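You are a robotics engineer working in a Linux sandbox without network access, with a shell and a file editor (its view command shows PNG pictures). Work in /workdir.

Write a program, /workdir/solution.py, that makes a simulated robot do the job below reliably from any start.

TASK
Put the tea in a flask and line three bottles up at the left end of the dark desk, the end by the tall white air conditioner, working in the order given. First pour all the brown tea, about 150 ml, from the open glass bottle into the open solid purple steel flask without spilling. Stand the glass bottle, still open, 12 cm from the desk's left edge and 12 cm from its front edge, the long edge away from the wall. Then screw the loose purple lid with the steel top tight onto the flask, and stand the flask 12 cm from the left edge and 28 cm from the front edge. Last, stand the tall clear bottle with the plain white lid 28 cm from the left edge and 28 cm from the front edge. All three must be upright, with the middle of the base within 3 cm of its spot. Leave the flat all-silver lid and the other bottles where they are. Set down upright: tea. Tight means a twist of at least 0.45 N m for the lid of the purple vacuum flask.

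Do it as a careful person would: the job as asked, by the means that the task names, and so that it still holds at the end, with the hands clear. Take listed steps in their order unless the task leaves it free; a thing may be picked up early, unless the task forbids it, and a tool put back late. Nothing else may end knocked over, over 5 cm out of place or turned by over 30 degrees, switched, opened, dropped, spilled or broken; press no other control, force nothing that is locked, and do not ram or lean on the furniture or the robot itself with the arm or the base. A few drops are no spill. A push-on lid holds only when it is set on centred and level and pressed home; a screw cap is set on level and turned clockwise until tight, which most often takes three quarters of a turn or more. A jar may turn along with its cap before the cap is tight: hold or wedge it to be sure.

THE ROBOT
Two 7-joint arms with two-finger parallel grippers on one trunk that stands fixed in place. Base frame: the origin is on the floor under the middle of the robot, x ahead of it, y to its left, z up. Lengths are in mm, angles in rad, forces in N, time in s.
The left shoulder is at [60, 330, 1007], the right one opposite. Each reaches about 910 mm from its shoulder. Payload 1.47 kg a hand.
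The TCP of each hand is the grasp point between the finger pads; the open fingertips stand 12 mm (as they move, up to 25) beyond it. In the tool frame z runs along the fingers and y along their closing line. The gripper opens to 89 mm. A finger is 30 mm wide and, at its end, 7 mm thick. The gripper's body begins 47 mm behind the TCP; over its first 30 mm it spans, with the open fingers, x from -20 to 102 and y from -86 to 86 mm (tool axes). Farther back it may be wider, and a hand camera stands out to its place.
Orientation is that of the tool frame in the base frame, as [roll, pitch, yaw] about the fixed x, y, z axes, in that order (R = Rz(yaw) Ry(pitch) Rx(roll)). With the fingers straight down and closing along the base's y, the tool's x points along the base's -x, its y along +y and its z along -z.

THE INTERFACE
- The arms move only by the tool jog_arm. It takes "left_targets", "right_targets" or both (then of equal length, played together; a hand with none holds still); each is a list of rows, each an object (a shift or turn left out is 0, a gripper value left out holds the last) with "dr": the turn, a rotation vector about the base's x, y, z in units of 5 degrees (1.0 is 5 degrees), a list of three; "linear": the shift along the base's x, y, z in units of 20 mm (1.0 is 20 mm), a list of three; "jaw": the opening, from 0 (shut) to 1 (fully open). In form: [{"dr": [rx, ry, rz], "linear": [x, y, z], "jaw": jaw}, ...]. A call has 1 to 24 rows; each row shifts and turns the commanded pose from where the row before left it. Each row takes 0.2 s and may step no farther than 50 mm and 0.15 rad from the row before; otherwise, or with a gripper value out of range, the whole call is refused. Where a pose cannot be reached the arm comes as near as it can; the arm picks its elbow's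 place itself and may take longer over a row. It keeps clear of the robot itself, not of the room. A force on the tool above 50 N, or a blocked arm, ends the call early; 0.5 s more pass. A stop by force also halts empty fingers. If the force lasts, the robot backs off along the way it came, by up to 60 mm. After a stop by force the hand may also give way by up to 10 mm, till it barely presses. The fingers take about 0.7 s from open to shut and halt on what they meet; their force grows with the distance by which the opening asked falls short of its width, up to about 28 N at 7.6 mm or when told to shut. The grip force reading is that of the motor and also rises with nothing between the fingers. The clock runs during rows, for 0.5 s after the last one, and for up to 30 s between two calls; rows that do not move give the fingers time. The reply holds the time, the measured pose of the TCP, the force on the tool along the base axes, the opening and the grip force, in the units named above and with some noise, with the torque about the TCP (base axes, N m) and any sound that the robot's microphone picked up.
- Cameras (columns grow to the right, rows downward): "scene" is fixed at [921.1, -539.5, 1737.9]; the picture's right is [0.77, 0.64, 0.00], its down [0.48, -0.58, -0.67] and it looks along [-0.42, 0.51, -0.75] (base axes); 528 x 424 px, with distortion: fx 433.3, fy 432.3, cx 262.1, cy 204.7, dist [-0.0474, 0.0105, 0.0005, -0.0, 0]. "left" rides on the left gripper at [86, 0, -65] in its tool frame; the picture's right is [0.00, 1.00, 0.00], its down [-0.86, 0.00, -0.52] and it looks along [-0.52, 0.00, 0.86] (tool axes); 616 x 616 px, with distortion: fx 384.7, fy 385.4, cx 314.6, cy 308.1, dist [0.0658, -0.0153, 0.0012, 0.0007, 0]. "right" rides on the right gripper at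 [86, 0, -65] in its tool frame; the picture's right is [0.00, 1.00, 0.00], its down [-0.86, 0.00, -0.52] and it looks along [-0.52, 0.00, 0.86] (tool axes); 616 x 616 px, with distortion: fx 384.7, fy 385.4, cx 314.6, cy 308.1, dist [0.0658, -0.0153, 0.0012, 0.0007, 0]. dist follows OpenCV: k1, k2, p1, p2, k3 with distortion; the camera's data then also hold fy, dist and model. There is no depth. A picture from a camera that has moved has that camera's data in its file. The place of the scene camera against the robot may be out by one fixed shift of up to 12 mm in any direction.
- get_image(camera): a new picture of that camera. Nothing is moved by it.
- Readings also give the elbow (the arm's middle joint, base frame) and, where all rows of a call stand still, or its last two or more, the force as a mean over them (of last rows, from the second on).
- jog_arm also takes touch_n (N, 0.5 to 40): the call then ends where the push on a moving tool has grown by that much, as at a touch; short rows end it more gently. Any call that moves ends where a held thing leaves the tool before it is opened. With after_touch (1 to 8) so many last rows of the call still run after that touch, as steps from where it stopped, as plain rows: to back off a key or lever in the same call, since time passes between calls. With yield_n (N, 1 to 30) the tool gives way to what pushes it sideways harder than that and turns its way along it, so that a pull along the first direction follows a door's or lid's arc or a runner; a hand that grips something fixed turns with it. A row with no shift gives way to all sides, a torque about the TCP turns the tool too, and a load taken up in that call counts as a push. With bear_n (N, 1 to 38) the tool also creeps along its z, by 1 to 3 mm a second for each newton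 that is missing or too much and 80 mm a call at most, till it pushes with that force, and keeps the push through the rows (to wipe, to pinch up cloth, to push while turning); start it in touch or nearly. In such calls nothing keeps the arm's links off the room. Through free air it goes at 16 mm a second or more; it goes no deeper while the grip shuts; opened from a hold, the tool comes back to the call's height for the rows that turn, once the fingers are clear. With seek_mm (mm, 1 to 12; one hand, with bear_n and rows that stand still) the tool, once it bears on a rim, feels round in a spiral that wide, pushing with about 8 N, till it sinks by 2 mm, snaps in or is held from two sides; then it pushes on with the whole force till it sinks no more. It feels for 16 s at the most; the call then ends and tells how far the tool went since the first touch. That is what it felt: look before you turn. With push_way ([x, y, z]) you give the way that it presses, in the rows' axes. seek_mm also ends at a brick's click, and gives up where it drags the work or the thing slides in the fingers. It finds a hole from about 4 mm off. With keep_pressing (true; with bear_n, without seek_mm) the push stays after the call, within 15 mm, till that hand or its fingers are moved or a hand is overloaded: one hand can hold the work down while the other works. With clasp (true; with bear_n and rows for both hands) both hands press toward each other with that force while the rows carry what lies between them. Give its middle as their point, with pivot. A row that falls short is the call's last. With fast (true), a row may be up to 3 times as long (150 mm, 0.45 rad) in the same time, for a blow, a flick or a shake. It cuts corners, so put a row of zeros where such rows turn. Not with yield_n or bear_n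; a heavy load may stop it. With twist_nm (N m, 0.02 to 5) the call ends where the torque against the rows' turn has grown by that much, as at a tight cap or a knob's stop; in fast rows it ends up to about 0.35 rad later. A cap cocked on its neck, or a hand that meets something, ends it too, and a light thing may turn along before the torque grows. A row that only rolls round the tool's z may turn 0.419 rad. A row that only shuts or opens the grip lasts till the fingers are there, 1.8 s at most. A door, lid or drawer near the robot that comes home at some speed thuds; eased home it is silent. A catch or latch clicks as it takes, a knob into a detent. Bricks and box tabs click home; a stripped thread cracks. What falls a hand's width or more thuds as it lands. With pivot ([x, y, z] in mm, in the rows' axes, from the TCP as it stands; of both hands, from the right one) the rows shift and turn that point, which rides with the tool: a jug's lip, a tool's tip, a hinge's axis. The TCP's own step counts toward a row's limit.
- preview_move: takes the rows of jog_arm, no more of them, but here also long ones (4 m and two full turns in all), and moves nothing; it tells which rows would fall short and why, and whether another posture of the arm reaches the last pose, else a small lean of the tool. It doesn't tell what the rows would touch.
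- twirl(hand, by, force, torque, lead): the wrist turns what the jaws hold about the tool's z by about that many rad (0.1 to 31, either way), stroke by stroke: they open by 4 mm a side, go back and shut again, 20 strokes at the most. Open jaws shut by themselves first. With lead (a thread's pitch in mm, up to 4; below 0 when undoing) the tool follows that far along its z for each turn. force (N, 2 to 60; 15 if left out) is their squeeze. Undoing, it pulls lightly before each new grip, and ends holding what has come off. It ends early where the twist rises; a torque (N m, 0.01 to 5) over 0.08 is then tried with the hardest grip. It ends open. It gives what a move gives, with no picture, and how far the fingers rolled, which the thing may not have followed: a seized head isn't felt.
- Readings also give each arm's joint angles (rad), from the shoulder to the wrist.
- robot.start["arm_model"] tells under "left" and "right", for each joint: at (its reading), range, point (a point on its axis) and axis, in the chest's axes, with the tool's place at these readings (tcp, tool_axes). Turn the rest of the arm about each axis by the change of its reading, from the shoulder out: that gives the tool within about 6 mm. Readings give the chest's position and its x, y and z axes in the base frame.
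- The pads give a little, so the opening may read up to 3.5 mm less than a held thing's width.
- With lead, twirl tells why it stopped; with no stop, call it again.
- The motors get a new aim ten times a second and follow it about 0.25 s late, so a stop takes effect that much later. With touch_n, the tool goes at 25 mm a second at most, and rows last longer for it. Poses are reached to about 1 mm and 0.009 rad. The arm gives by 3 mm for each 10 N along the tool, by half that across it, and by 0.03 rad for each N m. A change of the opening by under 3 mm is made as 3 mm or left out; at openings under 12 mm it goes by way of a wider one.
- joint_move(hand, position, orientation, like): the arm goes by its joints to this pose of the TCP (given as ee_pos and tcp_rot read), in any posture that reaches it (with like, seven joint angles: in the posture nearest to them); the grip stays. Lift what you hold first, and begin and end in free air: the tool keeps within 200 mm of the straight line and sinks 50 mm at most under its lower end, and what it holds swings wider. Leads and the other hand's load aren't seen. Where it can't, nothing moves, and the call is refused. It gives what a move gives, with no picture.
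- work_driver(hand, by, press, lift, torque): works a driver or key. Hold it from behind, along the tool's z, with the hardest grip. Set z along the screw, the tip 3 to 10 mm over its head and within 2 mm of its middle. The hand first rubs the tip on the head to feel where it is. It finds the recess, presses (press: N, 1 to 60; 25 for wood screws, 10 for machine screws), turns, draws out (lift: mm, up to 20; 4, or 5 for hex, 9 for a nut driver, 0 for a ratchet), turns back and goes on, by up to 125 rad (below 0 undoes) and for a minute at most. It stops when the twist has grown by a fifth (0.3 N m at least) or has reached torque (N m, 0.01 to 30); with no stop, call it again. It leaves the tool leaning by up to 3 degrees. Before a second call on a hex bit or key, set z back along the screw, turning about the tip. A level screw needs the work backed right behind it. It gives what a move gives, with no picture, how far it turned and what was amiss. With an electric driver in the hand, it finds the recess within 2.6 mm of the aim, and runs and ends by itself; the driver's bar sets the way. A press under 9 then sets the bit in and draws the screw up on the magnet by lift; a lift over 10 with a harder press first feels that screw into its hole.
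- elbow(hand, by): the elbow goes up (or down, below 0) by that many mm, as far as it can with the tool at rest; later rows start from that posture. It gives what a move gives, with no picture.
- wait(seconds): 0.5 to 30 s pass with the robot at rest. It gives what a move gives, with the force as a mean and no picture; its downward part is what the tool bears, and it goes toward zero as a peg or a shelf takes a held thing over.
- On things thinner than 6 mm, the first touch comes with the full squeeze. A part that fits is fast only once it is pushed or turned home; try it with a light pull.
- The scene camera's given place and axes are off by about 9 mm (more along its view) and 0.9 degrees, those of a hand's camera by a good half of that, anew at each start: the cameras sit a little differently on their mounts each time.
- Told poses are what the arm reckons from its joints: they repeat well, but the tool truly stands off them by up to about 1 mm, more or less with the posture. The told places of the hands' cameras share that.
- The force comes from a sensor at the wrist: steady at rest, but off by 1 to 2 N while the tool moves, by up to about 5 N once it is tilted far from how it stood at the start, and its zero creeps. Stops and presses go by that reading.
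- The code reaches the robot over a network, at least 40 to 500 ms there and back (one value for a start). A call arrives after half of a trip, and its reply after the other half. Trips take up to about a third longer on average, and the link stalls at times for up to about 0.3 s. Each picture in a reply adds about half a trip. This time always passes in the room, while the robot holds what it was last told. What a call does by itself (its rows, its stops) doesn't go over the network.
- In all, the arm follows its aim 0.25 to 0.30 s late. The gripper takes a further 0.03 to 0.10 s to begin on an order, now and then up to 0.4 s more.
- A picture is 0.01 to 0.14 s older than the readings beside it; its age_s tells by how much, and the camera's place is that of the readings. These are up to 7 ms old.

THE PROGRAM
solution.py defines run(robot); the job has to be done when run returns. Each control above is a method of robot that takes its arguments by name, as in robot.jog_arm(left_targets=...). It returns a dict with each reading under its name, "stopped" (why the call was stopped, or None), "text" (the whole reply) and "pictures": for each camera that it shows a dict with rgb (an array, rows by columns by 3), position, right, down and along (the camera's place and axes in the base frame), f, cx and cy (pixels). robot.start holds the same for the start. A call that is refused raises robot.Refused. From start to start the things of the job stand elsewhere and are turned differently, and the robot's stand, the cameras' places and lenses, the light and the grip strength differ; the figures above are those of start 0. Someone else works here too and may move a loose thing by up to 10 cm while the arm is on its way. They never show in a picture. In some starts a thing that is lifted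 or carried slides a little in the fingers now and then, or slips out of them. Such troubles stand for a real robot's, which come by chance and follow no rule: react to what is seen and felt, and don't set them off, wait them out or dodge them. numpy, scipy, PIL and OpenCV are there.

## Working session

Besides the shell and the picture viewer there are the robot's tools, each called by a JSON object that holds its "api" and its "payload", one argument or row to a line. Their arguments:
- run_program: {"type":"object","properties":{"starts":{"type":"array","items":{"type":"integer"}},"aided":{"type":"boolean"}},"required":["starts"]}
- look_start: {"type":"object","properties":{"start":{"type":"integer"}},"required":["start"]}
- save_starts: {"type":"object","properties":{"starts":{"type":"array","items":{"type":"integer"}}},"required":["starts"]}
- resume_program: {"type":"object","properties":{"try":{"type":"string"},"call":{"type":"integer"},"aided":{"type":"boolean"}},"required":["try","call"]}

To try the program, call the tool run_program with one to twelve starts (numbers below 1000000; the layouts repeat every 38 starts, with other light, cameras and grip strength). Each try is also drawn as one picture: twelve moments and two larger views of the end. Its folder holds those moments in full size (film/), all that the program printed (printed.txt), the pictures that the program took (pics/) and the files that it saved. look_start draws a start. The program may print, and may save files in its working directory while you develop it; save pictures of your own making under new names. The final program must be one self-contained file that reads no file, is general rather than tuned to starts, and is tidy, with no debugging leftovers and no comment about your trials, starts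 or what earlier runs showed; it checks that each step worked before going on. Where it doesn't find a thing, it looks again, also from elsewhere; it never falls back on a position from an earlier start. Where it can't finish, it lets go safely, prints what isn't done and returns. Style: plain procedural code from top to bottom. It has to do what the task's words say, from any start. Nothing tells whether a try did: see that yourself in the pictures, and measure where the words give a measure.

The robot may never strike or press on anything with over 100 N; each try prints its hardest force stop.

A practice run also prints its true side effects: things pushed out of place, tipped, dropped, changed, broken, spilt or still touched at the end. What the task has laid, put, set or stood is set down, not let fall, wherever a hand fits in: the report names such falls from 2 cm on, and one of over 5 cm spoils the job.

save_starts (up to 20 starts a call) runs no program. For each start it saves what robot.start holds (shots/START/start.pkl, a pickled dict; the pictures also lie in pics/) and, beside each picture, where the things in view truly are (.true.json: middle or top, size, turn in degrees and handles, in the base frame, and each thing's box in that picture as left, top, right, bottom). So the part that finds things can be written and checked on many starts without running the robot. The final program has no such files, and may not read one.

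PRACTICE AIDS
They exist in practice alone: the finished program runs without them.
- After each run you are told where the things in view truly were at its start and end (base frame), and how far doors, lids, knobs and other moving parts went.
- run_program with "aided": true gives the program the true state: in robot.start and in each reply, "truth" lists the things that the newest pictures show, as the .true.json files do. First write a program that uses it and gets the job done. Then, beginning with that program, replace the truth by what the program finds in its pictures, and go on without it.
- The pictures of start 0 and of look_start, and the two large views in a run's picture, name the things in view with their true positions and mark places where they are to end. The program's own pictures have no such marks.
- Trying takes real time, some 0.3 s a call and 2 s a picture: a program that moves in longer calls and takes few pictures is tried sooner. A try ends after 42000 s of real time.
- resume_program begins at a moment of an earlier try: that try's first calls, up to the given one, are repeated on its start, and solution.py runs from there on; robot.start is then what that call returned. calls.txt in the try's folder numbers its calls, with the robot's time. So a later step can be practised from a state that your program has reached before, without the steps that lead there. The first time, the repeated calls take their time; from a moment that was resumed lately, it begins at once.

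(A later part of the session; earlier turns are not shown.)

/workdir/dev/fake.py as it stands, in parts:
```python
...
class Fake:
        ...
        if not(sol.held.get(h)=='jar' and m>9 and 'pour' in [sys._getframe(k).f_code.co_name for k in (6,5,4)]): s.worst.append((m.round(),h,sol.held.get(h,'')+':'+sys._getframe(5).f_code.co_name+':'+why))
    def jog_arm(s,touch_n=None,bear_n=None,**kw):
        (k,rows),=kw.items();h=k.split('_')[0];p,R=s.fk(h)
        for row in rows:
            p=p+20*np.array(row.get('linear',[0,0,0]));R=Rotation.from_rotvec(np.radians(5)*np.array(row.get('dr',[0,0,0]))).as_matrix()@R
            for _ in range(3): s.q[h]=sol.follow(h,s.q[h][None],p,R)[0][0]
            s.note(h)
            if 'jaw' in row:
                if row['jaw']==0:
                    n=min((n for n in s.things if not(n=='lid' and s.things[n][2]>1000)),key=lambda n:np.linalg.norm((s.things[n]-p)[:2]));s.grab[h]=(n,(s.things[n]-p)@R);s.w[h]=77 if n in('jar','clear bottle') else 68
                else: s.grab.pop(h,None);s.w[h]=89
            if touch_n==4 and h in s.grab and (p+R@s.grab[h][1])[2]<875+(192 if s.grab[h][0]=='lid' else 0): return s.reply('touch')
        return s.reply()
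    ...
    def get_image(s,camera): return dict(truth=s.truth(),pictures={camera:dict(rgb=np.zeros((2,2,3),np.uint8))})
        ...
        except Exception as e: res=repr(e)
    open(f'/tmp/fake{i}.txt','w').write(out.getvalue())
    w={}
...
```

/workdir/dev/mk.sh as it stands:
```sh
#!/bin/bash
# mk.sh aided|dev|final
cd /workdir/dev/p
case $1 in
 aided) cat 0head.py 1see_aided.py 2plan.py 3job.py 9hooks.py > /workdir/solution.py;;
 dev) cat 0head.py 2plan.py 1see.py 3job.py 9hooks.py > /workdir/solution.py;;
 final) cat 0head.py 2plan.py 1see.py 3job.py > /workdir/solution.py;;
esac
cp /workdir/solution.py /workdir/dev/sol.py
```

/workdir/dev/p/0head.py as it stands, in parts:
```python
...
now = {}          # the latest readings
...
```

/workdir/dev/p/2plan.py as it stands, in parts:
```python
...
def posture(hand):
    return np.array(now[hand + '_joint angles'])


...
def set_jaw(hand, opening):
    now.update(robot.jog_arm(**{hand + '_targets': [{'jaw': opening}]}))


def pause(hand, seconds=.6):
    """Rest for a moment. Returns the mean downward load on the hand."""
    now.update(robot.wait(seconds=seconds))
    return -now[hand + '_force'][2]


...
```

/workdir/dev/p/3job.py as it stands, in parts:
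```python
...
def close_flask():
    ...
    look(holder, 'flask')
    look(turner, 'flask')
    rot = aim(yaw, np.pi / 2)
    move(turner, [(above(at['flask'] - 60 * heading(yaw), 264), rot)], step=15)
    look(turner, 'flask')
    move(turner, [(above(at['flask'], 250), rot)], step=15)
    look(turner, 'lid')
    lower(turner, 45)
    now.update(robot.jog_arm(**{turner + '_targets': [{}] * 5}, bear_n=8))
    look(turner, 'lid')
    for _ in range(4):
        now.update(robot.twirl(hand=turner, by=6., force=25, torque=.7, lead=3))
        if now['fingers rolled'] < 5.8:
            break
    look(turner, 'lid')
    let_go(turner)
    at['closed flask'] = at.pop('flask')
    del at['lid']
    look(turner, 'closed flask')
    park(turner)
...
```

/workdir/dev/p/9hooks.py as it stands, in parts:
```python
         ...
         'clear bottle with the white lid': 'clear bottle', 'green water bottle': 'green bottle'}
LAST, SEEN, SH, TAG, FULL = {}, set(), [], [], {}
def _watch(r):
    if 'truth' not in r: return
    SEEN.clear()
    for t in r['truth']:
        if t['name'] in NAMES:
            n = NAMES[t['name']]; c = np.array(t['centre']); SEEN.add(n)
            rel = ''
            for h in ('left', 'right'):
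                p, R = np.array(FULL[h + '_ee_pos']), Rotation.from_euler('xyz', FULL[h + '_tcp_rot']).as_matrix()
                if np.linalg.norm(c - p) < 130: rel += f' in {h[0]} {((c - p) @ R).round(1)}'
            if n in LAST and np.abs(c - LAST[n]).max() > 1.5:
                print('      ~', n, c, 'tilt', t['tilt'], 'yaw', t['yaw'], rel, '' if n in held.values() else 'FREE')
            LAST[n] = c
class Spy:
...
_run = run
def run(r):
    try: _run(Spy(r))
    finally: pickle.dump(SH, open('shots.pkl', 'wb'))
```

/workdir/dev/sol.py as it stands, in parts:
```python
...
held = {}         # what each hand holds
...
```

{"api": "run_program", "payload": {
  "starts": [0,19],
  "aided": true
}}

```text
start 0: the program ran to its end; ended at 439 s after 199 calls; force stops 0; side effects: none; picture: runs/008_start0/film.png
truly, at the start (base frame, mm): yellow glass tea bottle middle [654.0, -338.0, 956.0], turned 101.0 degrees; purple vacuum flask middle [603.0, -128.0, 977.0], turned 20.0 degrees; desk top [746.0, -400.0, 875.0], turned -90.0 degrees; clear bottle with the white lid middle [800.0, -150.0, 976.0], turned -90.0 degrees
truly, at the end (base frame, mm): yellow glass tea bottle middle [515.0, 181.0, 956.0], turned 145.0 degrees; purple vacuum flask middle [676.0, 182.0, 977.0], turned -63.0 degrees; desk top [746.0, -400.0, 875.0], turned -90.0 degrees; clear bottle with the white lid middle [673.0, 21.0, 976.0], turned -82.0 degrees; lid of the green water bottle middle [690.0, -489.0, 1077.0], turned -82.0 degrees; lid of the yellow glass tea bottle middle [500.0, -500.0, 886.0], turned -90.0 degrees
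truly, parts that move: catch button of the pink jug slides from 0 (shut) to 3 (open) mm: -0 at the start, -0 to -0 on the way, -0 at the end; stiff handle of the pink jug turns from -30 (shut) to 90 (open) degrees: -30.9 at the start, -30.9 to -30.9 on the way, -30.9 at the end; stiff carrying ring of the black bottle turns from -14 (shut) to 90 (open) degrees: -14.5 at the start, -14.5 to -14.5 on the way, -14.5 at the end; flip cover of the pink jug turns from 0 (shut) to 125 (open) degrees: 0.2 at the start, 0.2 to 0.2 on the way, 0.2 at the end
-0.3, 0.1] w 88.9
174 pick>swing_to>move r t393 [727.1, -126.8, 1204.8] q [-0.3, 1.0, 1.9, 1.1, -1.9, 1.8, 1.1] F [0.1, -0.2, 0.1] w 88.9
176 pick>approach>move r t396 [727.8, -126.7, 1149.0] q [-0.5, 1.1, 1.8, 1.5, -2.1, 1.6, 1.3] F [0.1, -0.2, -0.1] w 88.9
178 pick>approach>move r t400 [727.3, -125.2, 1083.9] q [-0.6, 1.1, 1.7, 1.8, -2.3, 1.5, 1.6] F [-0.1, -0.4, 0.1] w 88.9
180 pick>approach>move r t403 [727.0, -126.5, 1019.9] q [-0.6, 1.1, 1.4, 1.9, -2.6, 1.6, 1.9] F [0.0, -0.1, 0.3] w 88.9
182 pick>approach>move r t406 [727.4, -126.0, 973.5] q [-0.5, 1.2, 1.3, 1.9, -2.7, 1.6, 1.9] F [0.0, -0.2, 0.3] w 88.9
184 pick>approach>move r t409 [760.7, -137.0, 970.5] q [-0.5, 1.2, 1.3, 1.8, -2.7, 1.5, 1.9] F [-0.3, 0.0, -0.1] w 88.9
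186 pick>approach>move r t411 [793.1, -148.2, 966.6] q [-0.5, 1.2, 1.3, 1.7, -2.7, 1.4, 1.9] F [0.0, -0.2, 0.3] w 88.9
188 stand>pick>pause r t413 [793.0, -148.0, 966.9] q [-0.5, 1.2, 1.3, 1.7, -2.7, 1.4, 1.9] F [0.0, -0.2, 0.2] w 88.9
189 stand>pick>set_jaw r t414 [793.0, -148.0, 966.9] q [-0.5, 1.2, 1.3, 1.7, -2.7, 1.4, 1.9] F [0.7, -0.3, 0.7] w 77.3
190 stand>pick>move r t416 [793.5, -148.2, 981.6] q [-0.5, 1.2, 1.3, 1.7, -2.7, 1.4, 1.8] F [0.1, -0.1, -4.5] w 77.3
      ~ clear bottle [ 801. -150.  991.] tilt 0 yaw -90.0  in r [10.1 -0.7  6.7] 
191 stand>pick>pause r t417 [793.5, -148.2, 981.8] q [-0.5, 1.2, 1.3, 1.7, -2.7, 1.4, 1.8] F [0.3, -0.2, -4.6] w 77.3
   plan right carry [-0.18] 0.3s
192 stand>carry>move r t422 [665.5, 21.0, 991.1] q [-0.2, 1.2, 1.4, 1.9, -2.7, 1.7, 1.9] F [0.1, -0.1, -4.4] w 77.3
      ~ clear bottle [ 673.   20. 1001.] tilt 0 yaw -82.0  in r [10.6 -0.4  6.6] 
193 carry>lower>move r t426 [665.8, 21.7, 967.0] q [-0.2, 1.2, 1.3, 1.9, -2.7, 1.7, 1.9] F [0.1, 0.0, -3.0] w 77.3 stopped in row 16 (right hand): TOUCH
      ~ clear bottle [673.  21. 976.] tilt 0 yaw -82.0  in r [ 9.7 -0.6  6.3] 
194 stand>let_go>set_jaw r t427 [665.8, 21.8, 967.2] q [-0.2, 1.2, 1.3, 1.9, -2.7, 1.7, 1.9] F [0.1, -0.1, 0.2] w 88.9
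195 stand>let_go>move r t430 [596.9, 34.1, 973.8] q [-0.2, 1.1, 1.4, 2.0, -2.6, 1.9, 2.0] F [0.1, -0.1, 0.0] w 88.9
196 stand>let_go>move r t433 [597.4, 34.0, 1205.2] q [-0.0, 1.0, 1.9, 1.2, -2.0, 2.0, 1.3] F [0.0, -0.2, 0.1] w 88.9
   plan right park [-0.4  1.1] 0.7s
198 park>swing_to r t438 [339.7, -530.0, 1304.8] q [-1.2, -0.6, 0.2, 1.7, 0.4, 1.6, -0.5] F [0.1, -0.2, -0.3] w 88.9
199 park>swing_to>move r t438 [340.1, -529.7, 1304.9] q [-1.2, -0.6, 0.2, 1.7, 0.4, 1.6, -0.5] F [0.0, -0.2, 0.0] w 88.9

start 19: the program ran to its end; ended at 403 s after 199 calls; force stops 0; side effects: none; picture: runs/008_start19/film.png
truly, at the start (base frame, mm): yellow glass tea bottle middle [529.0, -242.0, 956.0], turned 152.0 degrees; purple vacuum flask middle [486.0, -136.0, 977.0], turned -2.0 degrees; desk top [646.0, -350.0, 875.0], turned -90.0 degrees; clear bottle with the white lid middle [700.0, -100.0, 976.0], turned -90.0 degrees; lid of the purple vacuum flask middle [370.0, -130.0, 893.0], turned -90.0 degrees
truly, at the end (base frame, mm): yellow glass tea bottle middle [413.0, 229.0, 956.0], turned -179.0 degrees; purple vacuum flask middle [575.0, 230.0, 977.0], turned 47.0 degrees; clear bottle with the white lid middle [574.0, 70.0, 976.0], turned -72.0 degrees; lid of the yellow glass tea bottle middle [400.0, -450.0, 886.0], turned -90.0 degrees; green water bottle middle [589.0, -434.0, 981.0], turned -82.0 degrees; lid of the purple vacuum flask middle [575.0, 230.0, 1077.0], turned -65.0 degrees; strap of the lamb bottle middle [411.0, -823.0, 982.0]
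truly, parts that move: catch button of the pink jug slides from 0 (shut) to 3 (open) mm: -0 at the start, -0 to -0 on the way, -0 at the end; stiff handle of the pink jug turns from -30 (shut) to 90 (open) degrees: -30.9 at the start, -30.9 to -30.9 on the way, -30.9 at the end; stiff carrying ring of the black bottle turns from -14 (shut) to 90 (open) degrees: -14.5 at the start, -14.5 to -14.5 on the way, -14.5 at the end; flip cover of the pink jug turns from 0 (shut) to 125 (open) degrees: 0.2 at the start, 0.2 to 0.2 on the way, 0.2 at the end
] F [-0.3, -0.3, 0.2] w 88.9
174 pick>swing_to>move r t359 [625.3, -83.7, 1204.0] q [0.4, 0.1, 0.1, 1.5, -0.6, 1.0, 1.0] F [-0.5, -0.2, 0.3] w 88.9
176 pick>approach>move r t362 [625.0, -83.0, 1148.7] q [0.5, 0.0, 0.1, 1.9, -1.0, 0.8, 1.4] F [-0.2, -0.1, 0.0] w 88.9
178 pick>approach>move r t366 [624.4, -82.9, 1084.2] q [0.5, 0.0, 0.1, 2.0, -1.6, 0.8, 2.0] F [-0.5, -0.4, 0.7] w 88.9
180 pick>approach>move r t369 [625.5, -84.1, 1019.3] q [0.5, 0.2, 0.1, 2.2, -2.0, 1.0, 2.4] F [-0.6, -0.1, 0.5] w 88.9
182 pick>approach>move r t372 [625.5, -83.1, 973.0] q [0.5, 0.3, 0.2, 2.2, -2.1, 1.1, 2.5] F [-0.7, -0.2, 0.2] w 88.9
184 pick>approach>move r t374 [659.1, -90.8, 970.3] q [0.5, 0.4, 0.1, 2.1, -2.1, 1.1, 2.5] F [-0.6, -0.2, 0.1] w 88.9
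186 pick>approach>move r t376 [693.2, -98.8, 967.6] q [0.5, 0.4, 0.1, 2.0, -2.2, 1.0, 2.5] F [-0.5, -0.1, 0.2] w 88.9
188 stand>pick>pause r t378 [692.8, -98.5, 967.5] q [0.5, 0.4, 0.1, 2.0, -2.2, 1.0, 2.5] F [-0.5, 0.0, 0.2] w 88.9
189 stand>pick>set_jaw r t380 [692.9, -98.6, 967.5] q [0.5, 0.4, 0.1, 2.0, -2.2, 1.0, 2.5] F [-1.3, -0.1, 0.4] w 76.0
190 stand>pick>move r t381 [693.5, -98.8, 982.4] q [0.5, 0.4, 0.1, 2.0, -2.1, 1.0, 2.5] F [-0.4, -0.2, -4.5] w 76.0
      ~ clear bottle [ 700. -100.  991.] tilt 0 yaw -90.0  in r [ 9.3 -0.3  5.7] 
191 stand>pick>pause r t382 [693.5, -98.7, 982.2] q [0.5, 0.4, 0.1, 2.0, -2.1, 1.0, 2.5] F [-0.4, -0.3, -4.4] w 76.0
   plan right carry [0.09] 0.3s
192 stand>carry>move r t386 [565.3, 69.6, 991.9] q [0.6, 0.3, 0.3, 2.1, -2.2, 1.1, 2.5] F [-0.6, -0.5, -4.6] w 76.0
      ~ clear bottle [ 572.   70. 1001.] tilt 1 yaw -72.0  in r [9.7 0.3 5.8] 
193 carry>lower>move r t390 [566.4, 70.1, 967.7] q [0.6, 0.4, 0.3, 2.1, -2.2, 1.1, 2.5] F [-0.2, 0.0, -2.5] w 76.0 stopped in row 16 (right hand): TOUCH
      ~ clear bottle [573.  71. 976.] tilt 0 yaw -72.0  in r [ 8.9 -0.3  5.8] 
194 stand>let_go>set_jaw r t391 [565.5, 70.1, 967.7] q [0.6, 0.4, 0.3, 2.1, -2.2, 1.1, 2.5] F [-0.9, -0.1, -0.2] w 88.9
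195 stand>let_go>move r t395 [496.0, 63.3, 973.9] q [0.7, 0.2, 0.3, 2.3, -2.1, 1.2, 2.5] F [-0.2, -0.1, 0.3] w 88.9
196 stand>let_go>move r t397 [496.2, 64.0, 1205.4] q [0.6, -0.0, 0.3, 1.6, -0.6, 1.0, 1.0] F [-0.1, -0.1, -0.1] w 88.9
   plan right park [-0.4   1.44] 0.7s
198 park>swing_to r t401 [341.2, -529.9, 1304.8] q [-0.1, -0.3, -0.4, 1.3, -0.1, 2.0, -0.1] F [-0.2, 0.1, 0.2] w 88.9
199 park>swing_to>move r t403 [339.1, -529.6, 1304.9] q [-0.1, -0.3, -0.4, 1.3, -0.1, 2.0, -0.1] F [0.1, 0.1, -0.5] w 88.9
```

```bash
cd /workdir; for s in 0 19; do grep -n -A32 "plan right carry" runs/008_start$s/printed.txt | grep -A24 -m1 "close_flask>carry" | cut -c1-420| sed 's/q \[[^]]*\]//'; grep poured runs/008_start$s/printed.txt; done
```

```text
113-120 close_flask>carry>move r t219 [514.5, 24.7, 970.5]  F [0.1, 0.1, -3.5] w 68.2
114-      ~ flask [523.  25. 997.] tilt 0 yaw 38.0  in r [27.6 -0.4  3.9] 
115-121 carry>lower>move r t222 [515.6, 24.7, 950.2]  F [0.3, 0.2, -2.7] w 68.2 stopped in row 14 (right hand): TOUCH
116-      ~ flask [524.  25. 977.] tilt 0 yaw 38.0  in r [27.8 -0.4  3.7] 
117-124 close_flask>move l t227 [478.9, 63.4, 1139.9]  F [0.0, -0.1, -0.7] w 68.9
118-      ~ lid [ 479.   64. 1133.] tilt 0 yaw -77.0  in l [-0.3 -0.5  6.9] 
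119-126 close_flask>move l t229 [522.9, 24.8, 1125.1]  F [-0.3, -0.2, -0.3] w 68.9
120-      ~ lid [ 524.   26. 1118.] tilt 0 yaw -77.0  in l [ 0.  -1.7  7.1] 
121-128 close_flask>lower>move l t232 [523.2, 24.9, 1104.4]  F [0.0, 0.3, 0.2] w 68.9 stopped in row 13 (left hand): TOUCH
122-      ~ lid [ 524.   26. 1097.] tilt 0 yaw -77.0  in l [-0.1 -1.4  7.4] 
123-129 close_flask l t234 [523.2, 24.9, 1104.3]  F [-0.5, 0.8, 8.3] w 68.9
124-131 close_flask l t263 [522.6, 24.4, 1089.1]  F [-0.1, 0.0, -0.2] w 84.7 T [0.0, 0.0, 0.0] [0.02, 0.03, 0.0] 6.004 fingers rolled: 6.004 strokes: 4
125-      ~ lid [ 523.   25. 1081.] tilt 0 yaw -59.0  in l [ 0.1 -0.7  8.1] 
126-132 close_flask l t283 [521.7, 24.3, 1086.0]  F [-0.2, -0.2, 0.2] w 84.7 T [0.03, -0.01, 0.0] [0.04, 0.03, 0.01] 6.004 fingers rolled: 6.004 strokes: 3
127-      ~ lid [ 523.   25. 1077.] tilt 0 yaw -42.0  in l [-1.2  0.9  9. ] in r [126.5  -0.4 -13. ] 
128-133 close_flask l t320 [516.8, 22.0, 1088.4]  F [-0.1, -0.1, 0.0] w 84.7 T [0.02, -0.02, 0.0] [-0.04, -0.07, -0.04] 3.473 fingers rolled: 3.473 strokes: 4 stopped: the twist at the wrist rose to the torque asked for
129-      ~ flask [510.  25. 977.] tilt 0 yaw -105.0  in l [ -7.2   0.7 111.4] in r [25.2 -0.4 -8.5] 
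130-      ~ lid [ 511.   25. 1077.] tilt 0 yaw 117.0  in l [-6.4  1.  11.4] in r [124.   -0.3 -24.3] 
131-135 close_flask>let_go>set_jaw l t321 [516.8, 21.9, 1088.4]  F [-0.1, -0.1, -0.1] w 88.9
132-136 close_flask>let_go>move l t324 [516.2, 21.7, 1158.2]  F [-0.3, -0.2, -0.4] w 88.9
133-   plan left park [0.4  1.32] 0.7s
134-138 close_flask>park>swing_to l t327 [337.8, 531.6, 1303.9]  F [-0.3, 0.0, -0.6] w 88.9
135-139 park>swing_to>move l t328 [342.5, 528.2, 1306.3]  F [-0.1, -0.1, 0.0] w 88.9
136-140 close_flask>let_go>set_jaw r t329 [514.0, 25.1, 950.6]  F [0.0, -0.1, -0.2] w 88.9
137-141 close_flask>let_go>move r t333 [445.3, 25.9, 961.5]  F [0.0, -0.3, 0.1] w 88.9
poured 1.2000000000000002
113-120 close_flask>carry>move r t205 [423.2, -93.2, 970.6]  F [-0.5, 0.5, -3.5] w 67.9
114-      ~ flask [422. -85. 997.] tilt 0 yaw 10.0  in r [27.4 -0.5  3.7] 
115-121 carry>lower>move r t208 [424.1, -93.2, 950.4]  F [-0.5, 0.5, -3.4] w 67.9 stopped in row 13 (right hand): TOUCH
116-      ~ flask [423. -85. 977.] tilt 0 yaw 10.0  in r [27.6 -0.4  3.6] 
117-124 close_flask>move l t212 [394.1, -32.7, 1138.3]  F [0.0, 0.0, -0.1] w 68.6
118-      ~ lid [ 394.  -33. 1132.] tilt 0 yaw -101.0  in l [0.2 0.2 6.3] 
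119-126 close_flask>move l t213 [422.5, -85.1, 1126.4]  F [-0.4, 0.1, 0.0] w 68.6
120-      ~ lid [ 423.  -85. 1120.] tilt 1 yaw -101.0  in l [ 0.1 -0.5  6.4] 
121-128 close_flask>lower>move l t218 [422.7, -84.8, 1091.4]  F [-0.3, 0.9, 0.7] w 68.6 stopped in row 20 (left hand): TOUCH
122-      ~ lid [ 423.  -85. 1085.] tilt 0 yaw -101.0  in l [ 0.3 -0.1  6.4] 
123-129 close_flask l t220 [423.0, -85.2, 1091.3]  F [0.1, 1.1, 7.3] w 68.6
124-131 close_flask l t249 [423.4, -85.6, 1088.1]  F [0.1, 0.3, 0.0] w 85.0 T [-0.05, 0.02, -0.01] [-0.11, -0.04, -0.06] 6.004 fingers rolled: 6.004 strokes: 4
125-      ~ lid [ 423.  -85. 1081.] tilt 0 yaw -84.0  in l [-0.7 -0.1  7.1] 
126-132 close_flask l t269 [422.9, -84.3, 1085.1]  F [0.2, 0.3, 0.3] w 85.0 T [-0.05, 0.03, 0.0] [-0.05, 0.02, -0.05] 6.004 fingers rolled: 6.004 strokes: 3
127-      ~ lid [ 423.  -85. 1077.] tilt 0 yaw -68.0  in l [-0.4 -0.5  8.1] in r [126.2  -0.4 -13.5] 
128-133 close_flask l t291 [423.6, -84.4, 1085.9]  F [0.2, 0.0, 0.0] w 85.0 T [-0.02, 0.02, 0.0] [-0.03, 0.01, -0.09] 0.332 fingers rolled: 0.332 strokes: 2 stopped: the twist at the wrist rose to the torque asked for
129-135 close_flask>let_go>set_jaw l t293 [423.6, -84.4, 1085.8]  F [0.0, 0.0, 0.2] w 88.9
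130-136 close_flask>let_go>move l t296 [423.2, -83.9, 1156.1]  F [0.3, 0.5, 0.2] w 88.9
131-   plan left park [0.4  1.32] 0.7s
132-138 close_flask>park>swing_to l t299 [337.7, 531.3, 1305.1]  F [-0.3, 0.6, -0.2] w 88.9
133-139 park>swing_to>move l t300 [342.4, 529.0, 1304.5]  F [-0.1, 0.1, 0.2] w 88.9
134-140 close_flask>let_go>set_jaw r t301 [424.1, -92.9, 950.5]  F [-0.7, 0.3, 0.0] w 88.9
135-141 close_flask>let_go>move r t304 [430.2, -161.9, 962.3]  F [-0.9, 0.1, -0.1] w 88.9
136-142 close_flask>let_go>move r t307 [429.7, -162.9, 1205.1]  F [-0.4, 0.4, 0.4] w 88.9
137-   plan right park [0.4  1.43] 0.7s
poured 1.5999999999999996
```

View /workdir/runs/008_start0/film.png

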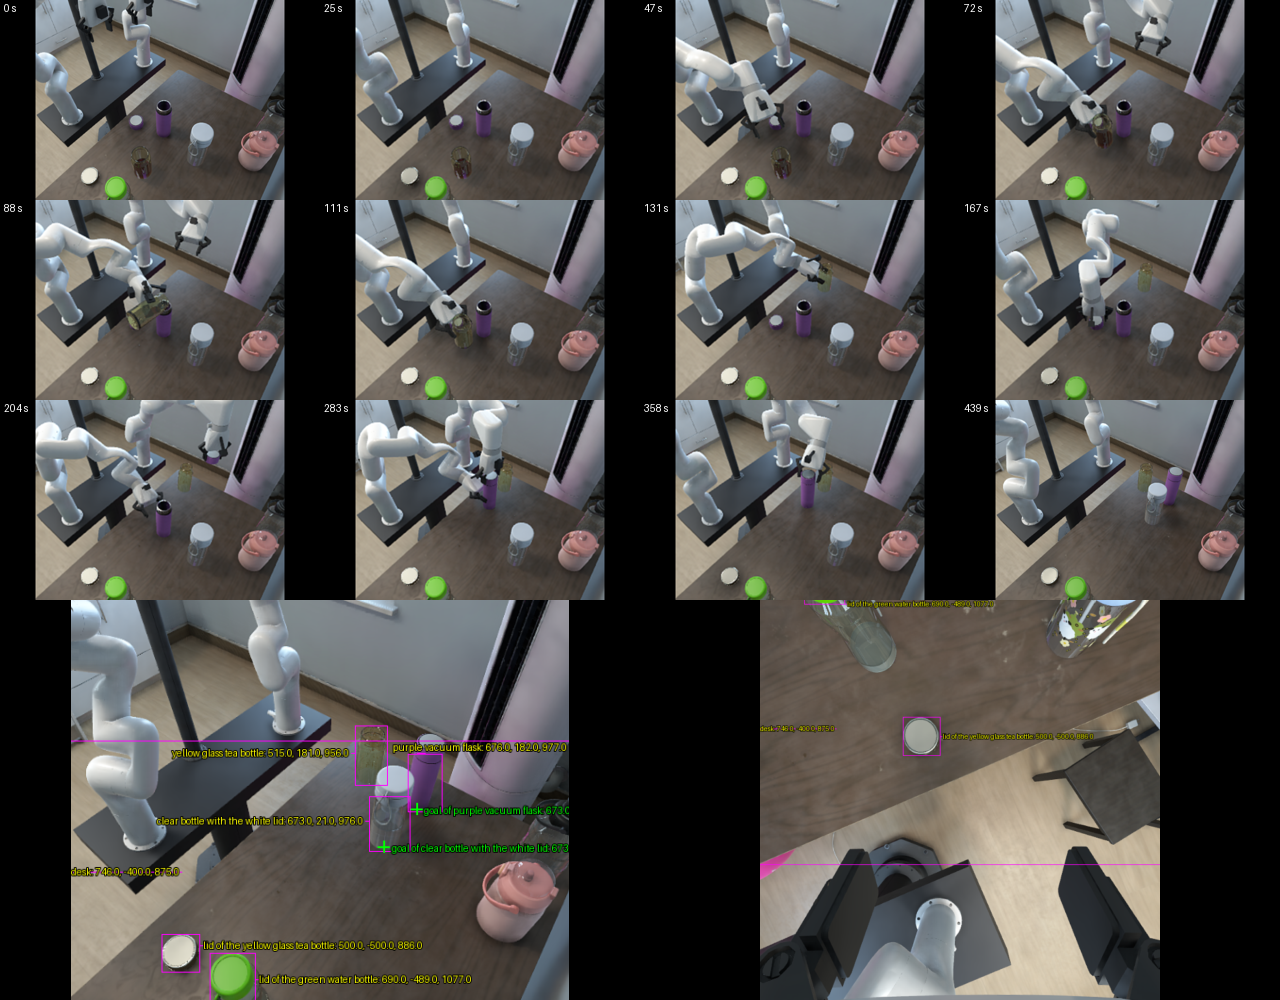

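```bash
cd /workdir; for s in 0 2 3 4 6 19; do echo $s $(grep -m1 "^grip r" runs/007_start$s/printed.txt | sed 's/.* w //'); done; sed -n 128,136p runs/008_start19/calls.txt | cut -c1-200
cat dev/p/0head.py dev/p/2plan.py > solution.py; cat >> solution.py <<'E'
def show(tag):
    T={t['name']:t for t in now.get('truth',[])}
    f=T.get('purple vacuum flask');l=T.get('lid of the purple vacuum flask')
    print(tag,'TL',now['left_torque'][2],'TR',now['right_torque'][2],'FL',now['left_force'],'g',now['left_grasp_force'],now['right_grasp_force'],f and (f['centre'],f['yaw']),l and (l['centre'],l['yaw']),'yaw %.1f'%np.degrees(now['left_tcp_rot'][2]),now['stopped'] and now['stopped'][:60],[x for x in now['text'].split('\n') if 'heard' in x])
def run(r):
    global robot
    robot=r;now.update(r.start);now.update(robot.get_image(camera='scene'))
    pause('left',1);show('open');print(posture('left'))
    set_jaw('left',0);pause('left',1);show('shut')
    for k in range(14):
        now.update(robot.jog_arm(left_targets=[{'dr':[0,0,-.12]}]*3));pause('left',.6);show(k)
E
```

```text
0 75.9 27.7
2 77.6 22.9
3 76.3 27.9
4 0.0 21.6
6 76.3 21.8
19 77.6 27.9
128 218.2 s jog_arm
129 219.8 s jog_arm
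130 219.9 s get_image
131 249.2 s twirl
132 269.3 s twirl
133 291.4 s twirl
134 291.5 s get_image
135 292.9 s jog_arm
136 296.4 s jog_arm
```

{"api": "resume_program", "payload": {
  "try": "008_start19",
  "call": 133,
  "aided": true
}}

```text
start 19: the program ran to its end; ended at 330 s after 32 calls; force stops 0; side effects: purple flask is still touched; purple flask/cap is still touched; picture: runs/009_start19/film.png
truly, at the start (base frame, mm): yellow glass tea bottle middle [529.0, -242.0, 956.0], turned 152.0 degrees; purple vacuum flask middle [486.0, -136.0, 977.0], turned -2.0 degrees; desk top [646.0, -350.0, 875.0], turned -90.0 degrees; clear bottle with the white lid middle [700.0, -100.0, 976.0], turned -90.0 degrees; lid of the purple vacuum flask middle [370.0, -130.0, 893.0], turned -90.0 degrees
truly, at the end (base frame, mm): yellow glass tea bottle middle [413.0, 229.0, 956.0], turned -179.0 degrees; purple vacuum flask middle [424.0, -85.0, 977.0], turned 5.0 degrees; clear bottle with the white lid middle [700.0, -100.0, 976.0], turned -90.0 degrees; lid of the purple vacuum flask middle [424.0, -85.0, 1077.0], turned -107.0 degrees; lid of the clear bottle with the white lid middle [700.0, -105.0, 1053.0], turned -90.0 degrees; loop of the white bottle middle [700.0, -149.0, 1040.0]; catch button of the pink jug middle [845.0, 50.0, 1034.0], slid to -0.0 (shut 0.0, open 3.0)
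truly, parts that move: catch button of the pink jug slides from 0 (shut) to 3 (open) mm: -0 at the start, -0 to -0 on the way, -0 at the end; stiff handle of the pink jug turns from -30 (shut) to 90 (open) degrees: -30.9 at the start, -30.9 to -30.9 on the way, -30.9 at the end; stiff carrying ring of the black bottle turns from -14 (shut) to 90 (open) degrees: -14.5 at the start, -14.5 to -14.5 on the way, -14.5 at the end; flip cover of the pink jug turns from 0 (shut) to 125 (open) degrees: 0.2 at the start, 0.2 to 0.2 on the way, 0.2 at the end
open TL 0.0 TR -0.09 FL [0.1, -0.2, 0.2] g 0.0 26.8 ([423.0, -86.0, 977.0], 13.0) ([423.0, -86.0, 1077.0], -99.0) yaw -57.1 None []
[ 0.592  0.276  0.318  1.368 -0.082  1.504 -0.094]
shut TL 0.04 TR -0.16 FL [-1.0, 0.3, 0.0] g 27.4 27.5 ([423.0, -86.0, 977.0], 13.0) ([424.0, -86.0, 1077.0], -99.0) yaw -57.1 None []
0 TL 0.57 TR -0.71 FL [-0.6, -0.8, 0.0] g 27.7 26.3 ([424.0, -86.0, 977.0], 12.0) ([424.0, -86.0, 1077.0], -100.0) yaw -58.1 None []
1 TL 1.01 TR -1.11 FL [-0.8, -0.8, -0.1] g 27.3 26.1 ([424.0, -86.0, 977.0], 11.0) ([424.0, -86.0, 1077.0], -101.0) yaw -59.0 None []
2 TL 0.92 TR -0.99 FL [-0.2, -1.2, 0.1] g 27.9 27.2 ([424.0, -86.0, 977.0], 11.0) ([424.0, -86.0, 1077.0], -101.0) yaw -60.8 None []
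3 TL 0.89 TR -1.0 FL [-0.7, -0.6, 0.0] g 27.5 26.3 ([424.0, -86.0, 977.0], 11.0) ([424.0, -86.0, 1077.0], -101.0) yaw -62.9 None []
4 TL 0.75 TR -0.86 FL [-1.0, -0.2, 0.5] g 28.0 26.7 ([424.0, -86.0, 977.0], 11.0) ([424.0, -86.0, 1077.0], -101.0) yaw -64.7 None []
5 TL 0.69 TR -0.8 FL [-0.5, -0.4, 0.2] g 27.9 26.7 ([424.0, -86.0, 977.0], 11.0) ([424.0, -86.0, 1077.0], -100.0) yaw -66.7 None []
6 TL 0.66 TR -0.78 FL [-0.2, -0.2, 0.5] g 27.1 26.3 ([424.0, -86.0, 977.0], 12.0) ([424.0, -86.0, 1077.0], -100.0) yaw -68.5 None []
7 TL 0.51 TR -0.61 FL [-0.7, -0.1, 0.4] g 26.1 26.1 ([424.0, -86.0, 977.0], 12.0) ([424.0, -86.0, 1077.0], -100.0) yaw -70.8 None []
8 TL 0.57 TR -0.65 FL [-0.4, 0.0, 0.4] g 25.1 26.7 ([423.0, -86.0, 977.0], 12.0) ([423.0, -86.0, 1077.0], -100.0) yaw -72.4 None []
9 TL 0.82 TR -0.85 FL [0.3, -0.7, -0.2] g 25.0 26.8 ([423.0, -86.0, 977.0], 11.0) ([424.0, -86.0, 1077.0], -101.0) yaw -73.8 None []
10 TL 0.96 TR -1.02 FL [-1.1, -0.2, 0.3] g 24.6 26.9 ([424.0, -86.0, 977.0], 11.0) ([424.0, -86.0, 1077.0], -101.0) yaw -75.2 None []
11 TL 0.76 TR -0.8 FL [-0.4, 0.2, 0.5] g 24.2 27.7 ([423.0, -86.0, 977.0], 9.0) ([424.0, -86.0, 1077.0], -103.0) yaw -77.4 None []
12 TL 0.8 TR -0.85 FL [0.0, 1.3, 0.1] g 25.1 27.7 ([424.0, -85.0, 977.0], 7.0) ([424.0, -85.0, 1077.0], -105.0) yaw -79.3 None []
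13 TL 0.69 TR -0.74 FL [0.3, 1.0, -0.1] g 25.1 27.8 ([424.0, -85.0, 977.0], 5.0) ([424.0, -85.0, 1077.0], -107.0) yaw -81.0 None []
```

```bash
cd /workdir/dev; python3 - <<'E'
s=open('p/3job.py').read()
s=s.replace("[{}] * 5}, bear_n=8))","[{}] * 3}, bear_n=8, seek_mm=5))").replace("torque=.7","torque=.6")
open('p/3job.py','w').write(s)
s=open('p/9hooks.py').read()
s=s.replace("LAST, SEEN,","""import builtins
LOG = []
def print(*a):
    LOG.append(' '.join(str(x) for x in a))
LAST, SEEN,""")
s=s.replace("""    try: _run(Spy(r))
    finally: pickle.dump(SH, open('shots.pkl', 'wb'))""","""    try: _run(Spy(r))
    except Exception:
        import traceback; print('CRASH', traceback.format_exc()[-600:])
    finally:
        pickle.dump(SH, open('shots.pkl', 'wb')); open('log.txt', 'w').write('\\n'.join(LOG) + '\\n')
        for l in [l for l in LOG if any(k in l for k in ('CRASH', 'FREE', 'left the tool', 'heard', 'leant', 'REFUSED', 'Not done', 'out of reach'))][:6]: builtins.print(l[:200] if 'CRASH' not in l else l)""")
s=s.replace("'' if n in held.values() else 'FREE')","'' if n in held.values() or (n in ('flask', 'lid') and 'closed flask' in held.values()) or np.abs(c - LAST[n]).max() < 6 else 'FREE')")
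open('p/9hooks.py','w').write(s)
s=open('fake.py').read()
s=s.replace("    open(f'/tmp/fake{i}.txt','w')","    out.write('\\n'.join(sol.LOG));open(f'/tmp/fake{i}.txt','w')").replace("bear_n=None,","bear_n=None,seek_mm=None,")
open('fake.py','w').write(s)
E
./mk.sh aided; python3 fake.py 3
```

```text
3 [343. 300.] ok 28s fails 0 {}
```

{"api": "run_program", "payload": {
  "starts": [1,2,4,5,6,7,8,10],
  "aided": true
}}

```text
start 1: the program ran to its end; ended at 468 s after 222 calls; force stops 0; side effects: none; picture: runs/010_start1/film.png
truly, at the start (base frame, mm): yellow glass tea bottle middle [637.0, -258.0, 956.0], turned 108.0 degrees; purple vacuum flask middle [610.0, -146.0, 977.0], turned -148.0 degrees; desk top [746.0, -400.0, 875.0], turned -90.0 degrees; clear bottle with the white lid middle [800.0, -150.0, 976.0], turned -90.0 degrees
truly, at the end (base frame, mm): yellow glass tea bottle middle [512.0, 183.0, 956.0], turned 123.0 degrees; purple vacuum flask middle [673.0, 180.0, 977.0], turned -92.0 degrees; desk top [746.0, -400.0, 875.0], turned -90.0 degrees; clear bottle with the white lid middle [673.0, 20.0, 976.0], turned -92.0 degrees; lid of the green water bottle middle [690.0, -489.0, 1077.0], turned -82.0 degrees; lid of the yellow glass tea bottle middle [500.0, -500.0, 886.0], turned -90.0 degrees
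truly, parts that move: catch button of the pink jug slides from 0 (shut) to 3 (open) mm: -0 at the start, -0 to -0 on the way, -0 at the end; stiff handle of the pink jug turns from -30 (shut) to 90 (open) degrees: -30.9 at the start, -30.9 to -30.9 on the way, -30.9 at the end; flip cover of the pink jug turns from 0 (shut) to 125 (open) degrees: 0.2 at the start, 0.2 to 0.2 on the way, 0.2 at the end; stiff carrying ring of the black bottle turns from -14 (shut) to 90 (open) degrees: -14.5 at the start, -14.5 to -14.5 on the way, -14.5 at the end
      ~ lid [ 662.  166. 1077.] tilt 0 yaw -42.0  in l [-11.   17.6  85.9] FREE

start 2: the program ran to its end; ended at 203 s after 99 calls; force stops 0; side effects: none; picture: runs/010_start2/film.png
truly, at the start (base frame, mm): yellow glass tea bottle middle [607.0, -324.0, 956.0], turned 20.0 degrees; purple vacuum flask middle [560.0, -95.0, 977.0], turned -132.0 degrees; desk top [696.0, -350.0, 875.0], turned -90.0 degrees; clear bottle with the white lid middle [750.0, -100.0, 976.0], turned -90.0 degrees; lid of the purple vacuum flask middle [420.0, -130.0, 893.0], turned -90.0 degrees
truly, at the end (base frame, mm): yellow glass tea bottle middle [464.0, 230.0, 956.0], turned 84.0 degrees; purple vacuum flask middle [560.0, -95.0, 977.0], turned -132.0 degrees; desk top [696.0, -350.0, 875.0], turned -90.0 degrees; clear bottle with the white lid middle [750.0, -100.0, 976.0], turned -90.0 degrees; lid of the purple vacuum flask middle [396.0, -94.0, 893.0], turned -74.0 degrees; loop of the white bottle middle [750.0, -149.0, 1040.0]; lid of the clear bottle with the white lid middle [750.0, -105.0, 1053.0], turned -90.0 degrees; lid of the green water bottle middle [640.0, -439.0, 1077.0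], turned -82.0 degrees; lid of the yellow glass tea bottle middle [450.0, -450.0, 886.0], turned -90.0 degrees; green water bottle middle [639.0, -434.0, 981.0], turned -82.0 degrees
truly, parts that move: catch button of the pink jug slides from 0 (shut) to 3 (open) mm: -0 at the start, -0 to -0 on the way, -0 at the end; stiff carrying ring of the black bottle turns from -14 (shut) to 90 (open) degrees: -14.5 at the start, -14.5 to -14.5 on the way, -14.5 at the end; stiff handle of the pink jug turns from -30 (shut) to 90 (open) degrees: -30.9 at the start, -30.9 to -30.9 on the way, -30.9 at the end
99 close_flask>move l t202 [385.1, -81.3, 1000.0] q [0.8, 0.2, 0.1, 1.7, -0.0, 1.2, 0.1] F [-0.3, 0.1, 0.2] w 0.0 stopped in row 8 (left hand): the held thing left the tool
CRASH Traceback (most recent call last):
  File "solution.py", line 615, in run
    try: _run(Spy(r))
         ~~~~^^^^^^^^
  File "solution.py", line 552, in run
    close_flask()
    ~~~~~~~~~~~^^
  File "solution.py", line 520, in close_flask
    raise RuntimeError('the flask could not be picked up')
RuntimeError: the flask could not be picked up

start 4: the program ran to its end; ended at 431 s after 198 calls; force stops 0; side effects: none; picture: runs/010_start4/film.png
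truly, at the start (base frame, mm): yellow glass tea bottle middle [599.0, -317.0, 956.0], turned -156.0 degrees; purple vacuum flask middle [549.0, -127.0, 977.0], turned -14.0 degrees; desk top [696.0, -350.0, 875.0], turned -90.0 degrees; clear bottle with the white lid middle [750.0, -100.0, 976.0], turned -90.0 degrees; lid of the purple vacuum flask middle [420.0, -130.0, 893.0], turned -90.0 degrees
truly, at the end (base frame, mm): yellow glass tea bottle middle [461.0, 229.0, 956.0], turned -109.0 degrees; purple vacuum flask middle [621.0, 230.0, 977.0], turned 46.0 degrees; desk top [696.0, -350.0, 875.0], turned -90.0 degrees; clear bottle with the white lid middle [623.0, 72.0, 976.0], turned -73.0 degrees; lid of the green water bottle middle [640.0, -439.0, 1077.0], turned -82.0 degrees; wrist strap of the green bottle middle [645.0, -475.0, 1013.0]; lid of the yellow glass tea bottle middle [450.0, -450.0, 886.0], turned -90.0 degrees
truly, parts that move: catch button of the pink jug slides from 0 (shut) to 3 (open) mm: -0 at the start, -0 to -0 on the way, -0 at the end; stiff carrying ring of the black bottle turns from -14 (shut) to 90 (open) degrees: -14.5 at the start, -14.5 to -14.5 on the way, -14.5 at the end; stiff handle of the pink jug turns from -30 (shut) to 90 (open) degrees: -30.9 at the start, -30.9 to -30.9 on the way, -30.9 at the end; flip cover of the pink jug turns from 0 (shut) to 125 (open) degrees: 0.2 at the start, 0.2 to 0.2 on the way, 0.2 at the end

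start 5: the program ran to its end; ended at 472 s after 221 calls; force stops 0; side effects: none; picture: runs/010_start5/film.png
truly, at the start (base frame, mm): yellow glass tea bottle middle [595.0, -365.0, 956.0], turned -31.0 degrees; purple vacuum flask middle [560.0, -180.0, 977.0], turned 147.0 degrees; desk top [696.0, -400.0, 875.0], turned -90.0 degrees; clear bottle with the white lid middle [750.0, -150.0, 976.0], turned -90.0 degrees
truly, at the end (base frame, mm): yellow glass tea bottle middle [464.0, 181.0, 956.0], turned 20.0 degrees; purple vacuum flask middle [624.0, 180.0, 977.0], turned -159.0 degrees; desk top [696.0, -400.0, 875.0], turned -90.0 degrees; clear bottle with the white lid middle [623.0, 22.0, 976.0], turned -74.0 degrees; lid of the green water bottle middle [640.0, -489.0, 1077.0], turned -82.0 degrees; lid of the yellow glass tea bottle middle [450.0, -500.0, 886.0], turned -90.0 degrees
truly, parts that move: catch button of the pink jug slides from 0 (shut) to 3 (open) mm: -0 at the start, -0 to -0 on the way, -0 at the end; stiff carrying ring of the black bottle turns from -14 (shut) to 90 (open) degrees: -14.5 at the start, -14.5 to -14.5 on the way, -14.5 at the end; stiff handle of the pink jug turns from -30 (shut) to 90 (open) degrees: -30.9 at the start, -30.9 to -30.9 on the way, -30.9 at the end; flip cover of the pink jug turns from 0 (shut) to 125 (open) degrees: 0.2 at the start, 0.2 to 0.2 on the way, 0.2 at the end

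start 6: the program ran to its end; ended at 418 s after 199 calls; force stops 0; side effects: none; picture: runs/010_start6/film.png
truly, at the start (base frame, mm): yellow glass tea bottle middle [582.0, -237.0, 956.0], turned 5.0 degrees; purple vacuum flask middle [550.0, -40.0, 977.0], turned -90.0 degrees; desk top [696.0, -300.0, 875.0], turned -90.0 degrees; clear bottle with the white lid middle [750.0, -50.0, 976.0], turned -90.0 degrees; lid of the purple vacuum flask middle [420.0, -80.0, 893.0], turned -90.0 degrees
truly, at the end (base frame, mm): yellow glass tea bottle middle [465.0, 280.0, 956.0], turned 64.0 degrees; purple vacuum flask middle [623.0, 281.0, 977.0], turned -34.0 degrees; desk top [696.0, -300.0, 875.0], turned -90.0 degrees; clear bottle with the white lid middle [623.0, 121.0, 976.0], turned -50.0 degrees; lid of the lamb bottle middle [511.0, -751.0, 994.0], turned -156.0 degrees; lid of the green water bottle middle [640.0, -389.0, 1077.0], turned -82.0 degrees; strap of the lamb bottle middle [461.0, -773.0, 982.0]; wrist strap of the green bottle middle [645.0, -425.0, 1013.0]; lid of the purple vacuum flask middle [623.0, 281.0, 1077.0], turned -30.0 degrees; wrist strap of the lilac bottle middle [668.0, -590.0, 1013.0]; lid of the yellow glass tea bottle middle [450.0, -400.0, 886.0], turned -90.0 degrees
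truly, parts that move: catch button of the pink jug slides from 0 (shut) to 3 (open) mm: -0 at the start, -0 to -0 on the way, -0 at the end; stiff carrying ring of the black bottle turns from -14 (shut) to 90 (open) degrees: -14.5 at the start, -14.5 to -14.5 on the way, -14.5 at the end; stiff handle of the pink jug turns from -30 (shut) to 90 (open) degrees: -30.9 at the start, -30.9 to -30.9 on the way, -30.9 at the end; flip cover of the pink jug turns from 0 (shut) to 125 (open) degrees: 0.2 at the start, 0.2 to 0.2 on the way, 0.2 at the end

start 7: the program ran to its end; ended at 506 s after 221 calls; force stops 0; side effects: none; picture: runs/010_start7/film.png
truly, at the start (base frame, mm): yellow glass tea bottle middle [610.0, -288.0, 956.0], turned -27.0 degrees; purple vacuum flask middle [547.0, -128.0, 977.0], turned 30.0 degrees; clear bottle with the white lid middle [750.0, -100.0, 976.0], turned -90.0 degrees; lid of the purple vacuum flask middle [420.0, -130.0, 893.0], turned -90.0 degrees
truly, at the end (base frame, mm): yellow glass tea bottle middle [463.0, 230.0, 956.0], turned 55.0 degrees; purple vacuum flask middle [624.0, 229.0, 977.0], turned 75.0 degrees; desk top [696.0, -350.0, 875.0], turned -90.0 degrees; clear bottle with the white lid middle [624.0, 70.0, 976.0], turned -73.0 degrees; yellow straw cap middle [515.0, -799.0, 1099.0], turned -156.0 degrees; lid of the green water bottle middle [640.0, -439.0, 1077.0], turned -82.0 degrees; lid of the lamb bottle middle [511.0, -801.0, 994.0], turned -156.0 degrees; lid of the yellow glass tea bottle middle [450.0, -450.0, 886.0], turned -90.0 degrees; lid of the lilac water bottle middle [704.0, -633.0, 1077.0], turned -168.0 degrees
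truly, parts that move: catch button of the pink jug slides from 0 (shut) to 3 (open) mm: -0 at the start, -0 to -0 on the way, -0 at the end; stiff carrying ring of the black bottle turns from -14 (shut) to 90 (open) degrees: -14.5 at the start, -14.5 to -14.5 on the way, -14.5 at the end; stiff handle of the pink jug turns from -30 (shut) to 90 (open) degrees: -30.9 at the start, -30.9 to -30.9 on the way, -30.9 at the end; flip cover of the pink jug turns from 0 (shut) to 125 (open) degrees: 0.2 at the start, 0.2 to 0.2 on the way, 0.2 at the end

start 8: the program ran to its end; ended at 127 s after 68 calls; force stops 0; side effects: tea glass is still touched; picture: runs/010_start8/film.png
truly, at the start (base frame, mm): yellow glass tea bottle middle [552.0, -197.0, 956.0], turned 57.0 degrees; purple vacuum flask middle [519.0, -81.0, 977.0], turned -73.0 degrees; desk top [646.0, -300.0, 875.0], turned -90.0 degrees; clear bottle with the white lid middle [700.0, -50.0, 976.0], turned -90.0 degrees; lid of the purple vacuum flask middle [370.0, -80.0, 893.0], turned -90.0 degrees; lid of the green water bottle middle [590.0, -389.0, 1077.0], turned -82.0 degrees
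truly, at the end (base frame, mm): yellow glass tea bottle middle [571.0, -196.0, 1024.0], turned 44.0 degrees; purple vacuum flask middle [519.0, -81.0, 977.0], turned -73.0 degrees; desk top [646.0, -300.0, 875.0], turned -90.0 degrees; clear bottle with the white lid middle [700.0, -50.0, 976.0], turned -90.0 degrees; loop of the white bottle middle [700.0, -99.0, 1040.0]; lid of the green water bottle middle [590.0, -389.0, 1077.0], turned -82.0 degrees; green water bottle middle [589.0, -384.0, 981.0], turned -82.0 degrees; lid of the clear bottle with the white lid middle [700.0, -55.0, 1053.0], turned -90.0 degrees; lid of the purple vacuum flask middle [370.0, -80.0, 893.0], turned -90.0 degrees; lid of the yellow glass tea bottle middle [400.0, -400.0, 886.0], turned -90.0 degrees; lid of the coral vacuum flask middle [783.0, -474.0, 1077.0], turned -90.0 degrees; coral vacuum flask middle [783.0, -474.0, 977.0], turned -90.0 degrees; catch button of the pink jug middle [845.0, 100.0, 1034.0], slid to -0.0 (shut 0.0, open 3.0); stiff handle of the pink jug middle [858.0, 100.0, 995.0], turned to -30.9 degrees (shut -30.0, open 90.0)
truly, parts that move: catch button of the pink jug slides from 0 (shut) to 3 (open) mm: -0 at the start, -0 to -0 on the way, -0 at the end; stiff handle of the pink jug turns from -30 (shut) to 90 (open) degrees: -30.9 at the start, -30.9 to -30.9 on the way, -30.9 at the end; stiff carrying ring of the black bottle turns from -14 (shut) to 90 (open) degrees: -14.5 at the start, -14.5 to -14.5 on the way, -14.5 at the end; flip cover of the pink jug turns from 0 (shut) to 125 (open) degrees: 0.2 at the start, 0.2 to 0.2 on the way, 0.2 at the end
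CRASH Traceback (most recent call last):
  File "solution.py", line 615, in run
    try: _run(Spy(r))
         ~~~~^^^^^^^^
  File "solution.py", line 551, in run
    serve_tea()
    ~~~~~~~~~^^
  File "solution.py", line 489, in serve_tea
    stand('right', 'jar', lift=240)
    ~~~~~^^^^^^^^^^^^^^^^^^^^^^^^^^
  File "solution.py", line 428, in stand
    carry(hand, spot, lift)
    ~~~~~^^^^^^^^^^^^^^^^^^
  File "solution.py", line 412, in carry
    raise RuntimeError(f'there is no clear way for the {name}')
RuntimeError: there is no clear way for the jar

start 10: the program ran to its end; ended at 419 s after 198 calls; force stops 0; side effects: none; picture: runs/010_start10/film.png
truly, at the start (base frame, mm): yellow glass tea bottle middle [594.0, -334.0, 956.0], turned -89.0 degrees; purple vacuum flask middle [535.0, -130.0, 977.0], turned 16.0 degrees; desk top [696.0, -350.0, 875.0], turned -90.0 degrees; clear bottle with the white lid middle [750.0, -100.0, 976.0], turned -90.0 degrees; lid of the purple vacuum flask middle [420.0, -130.0, 893.0], turned -90.0 degrees
truly, at the end (base frame, mm): yellow glass tea bottle middle [464.0, 230.0, 956.0], turned -37.0 degrees; purple vacuum flask middle [623.0, 229.0, 977.0], turned 79.0 degrees; desk top [696.0, -350.0, 875.0], turned -90.0 degrees; clear bottle with the white lid middle [624.0, 70.0, 976.0], turned -73.0 degrees; lid of the green water bottle middle [640.0, -439.0, 1077.0], turned -82.0 degrees; lid of the yellow glass tea bottle middle [450.0, -450.0, 886.0], turned -90.0 degrees
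truly, parts that move: catch button of the pink jug slides from 0 (shut) to 3 (open) mm: -0 at the start, -0 to -0 on the way, -0 at the end; stiff carrying ring of the black bottle turns from -14 (shut) to 90 (open) degrees: -14.5 at the start, -14.5 to -14.5 on the way, -14.5 at the end; stiff handle of the pink jug turns from -30 (shut) to 90 (open) degrees: -30.9 at the start, -30.9 to -30.9 on the way, -30.9 at the end; flip cover of the pink jug turns from 0 (shut) to 125 (open) degrees: 0.2 at the start, 0.2 to 0.2 on the way, 0.2 at the end
```

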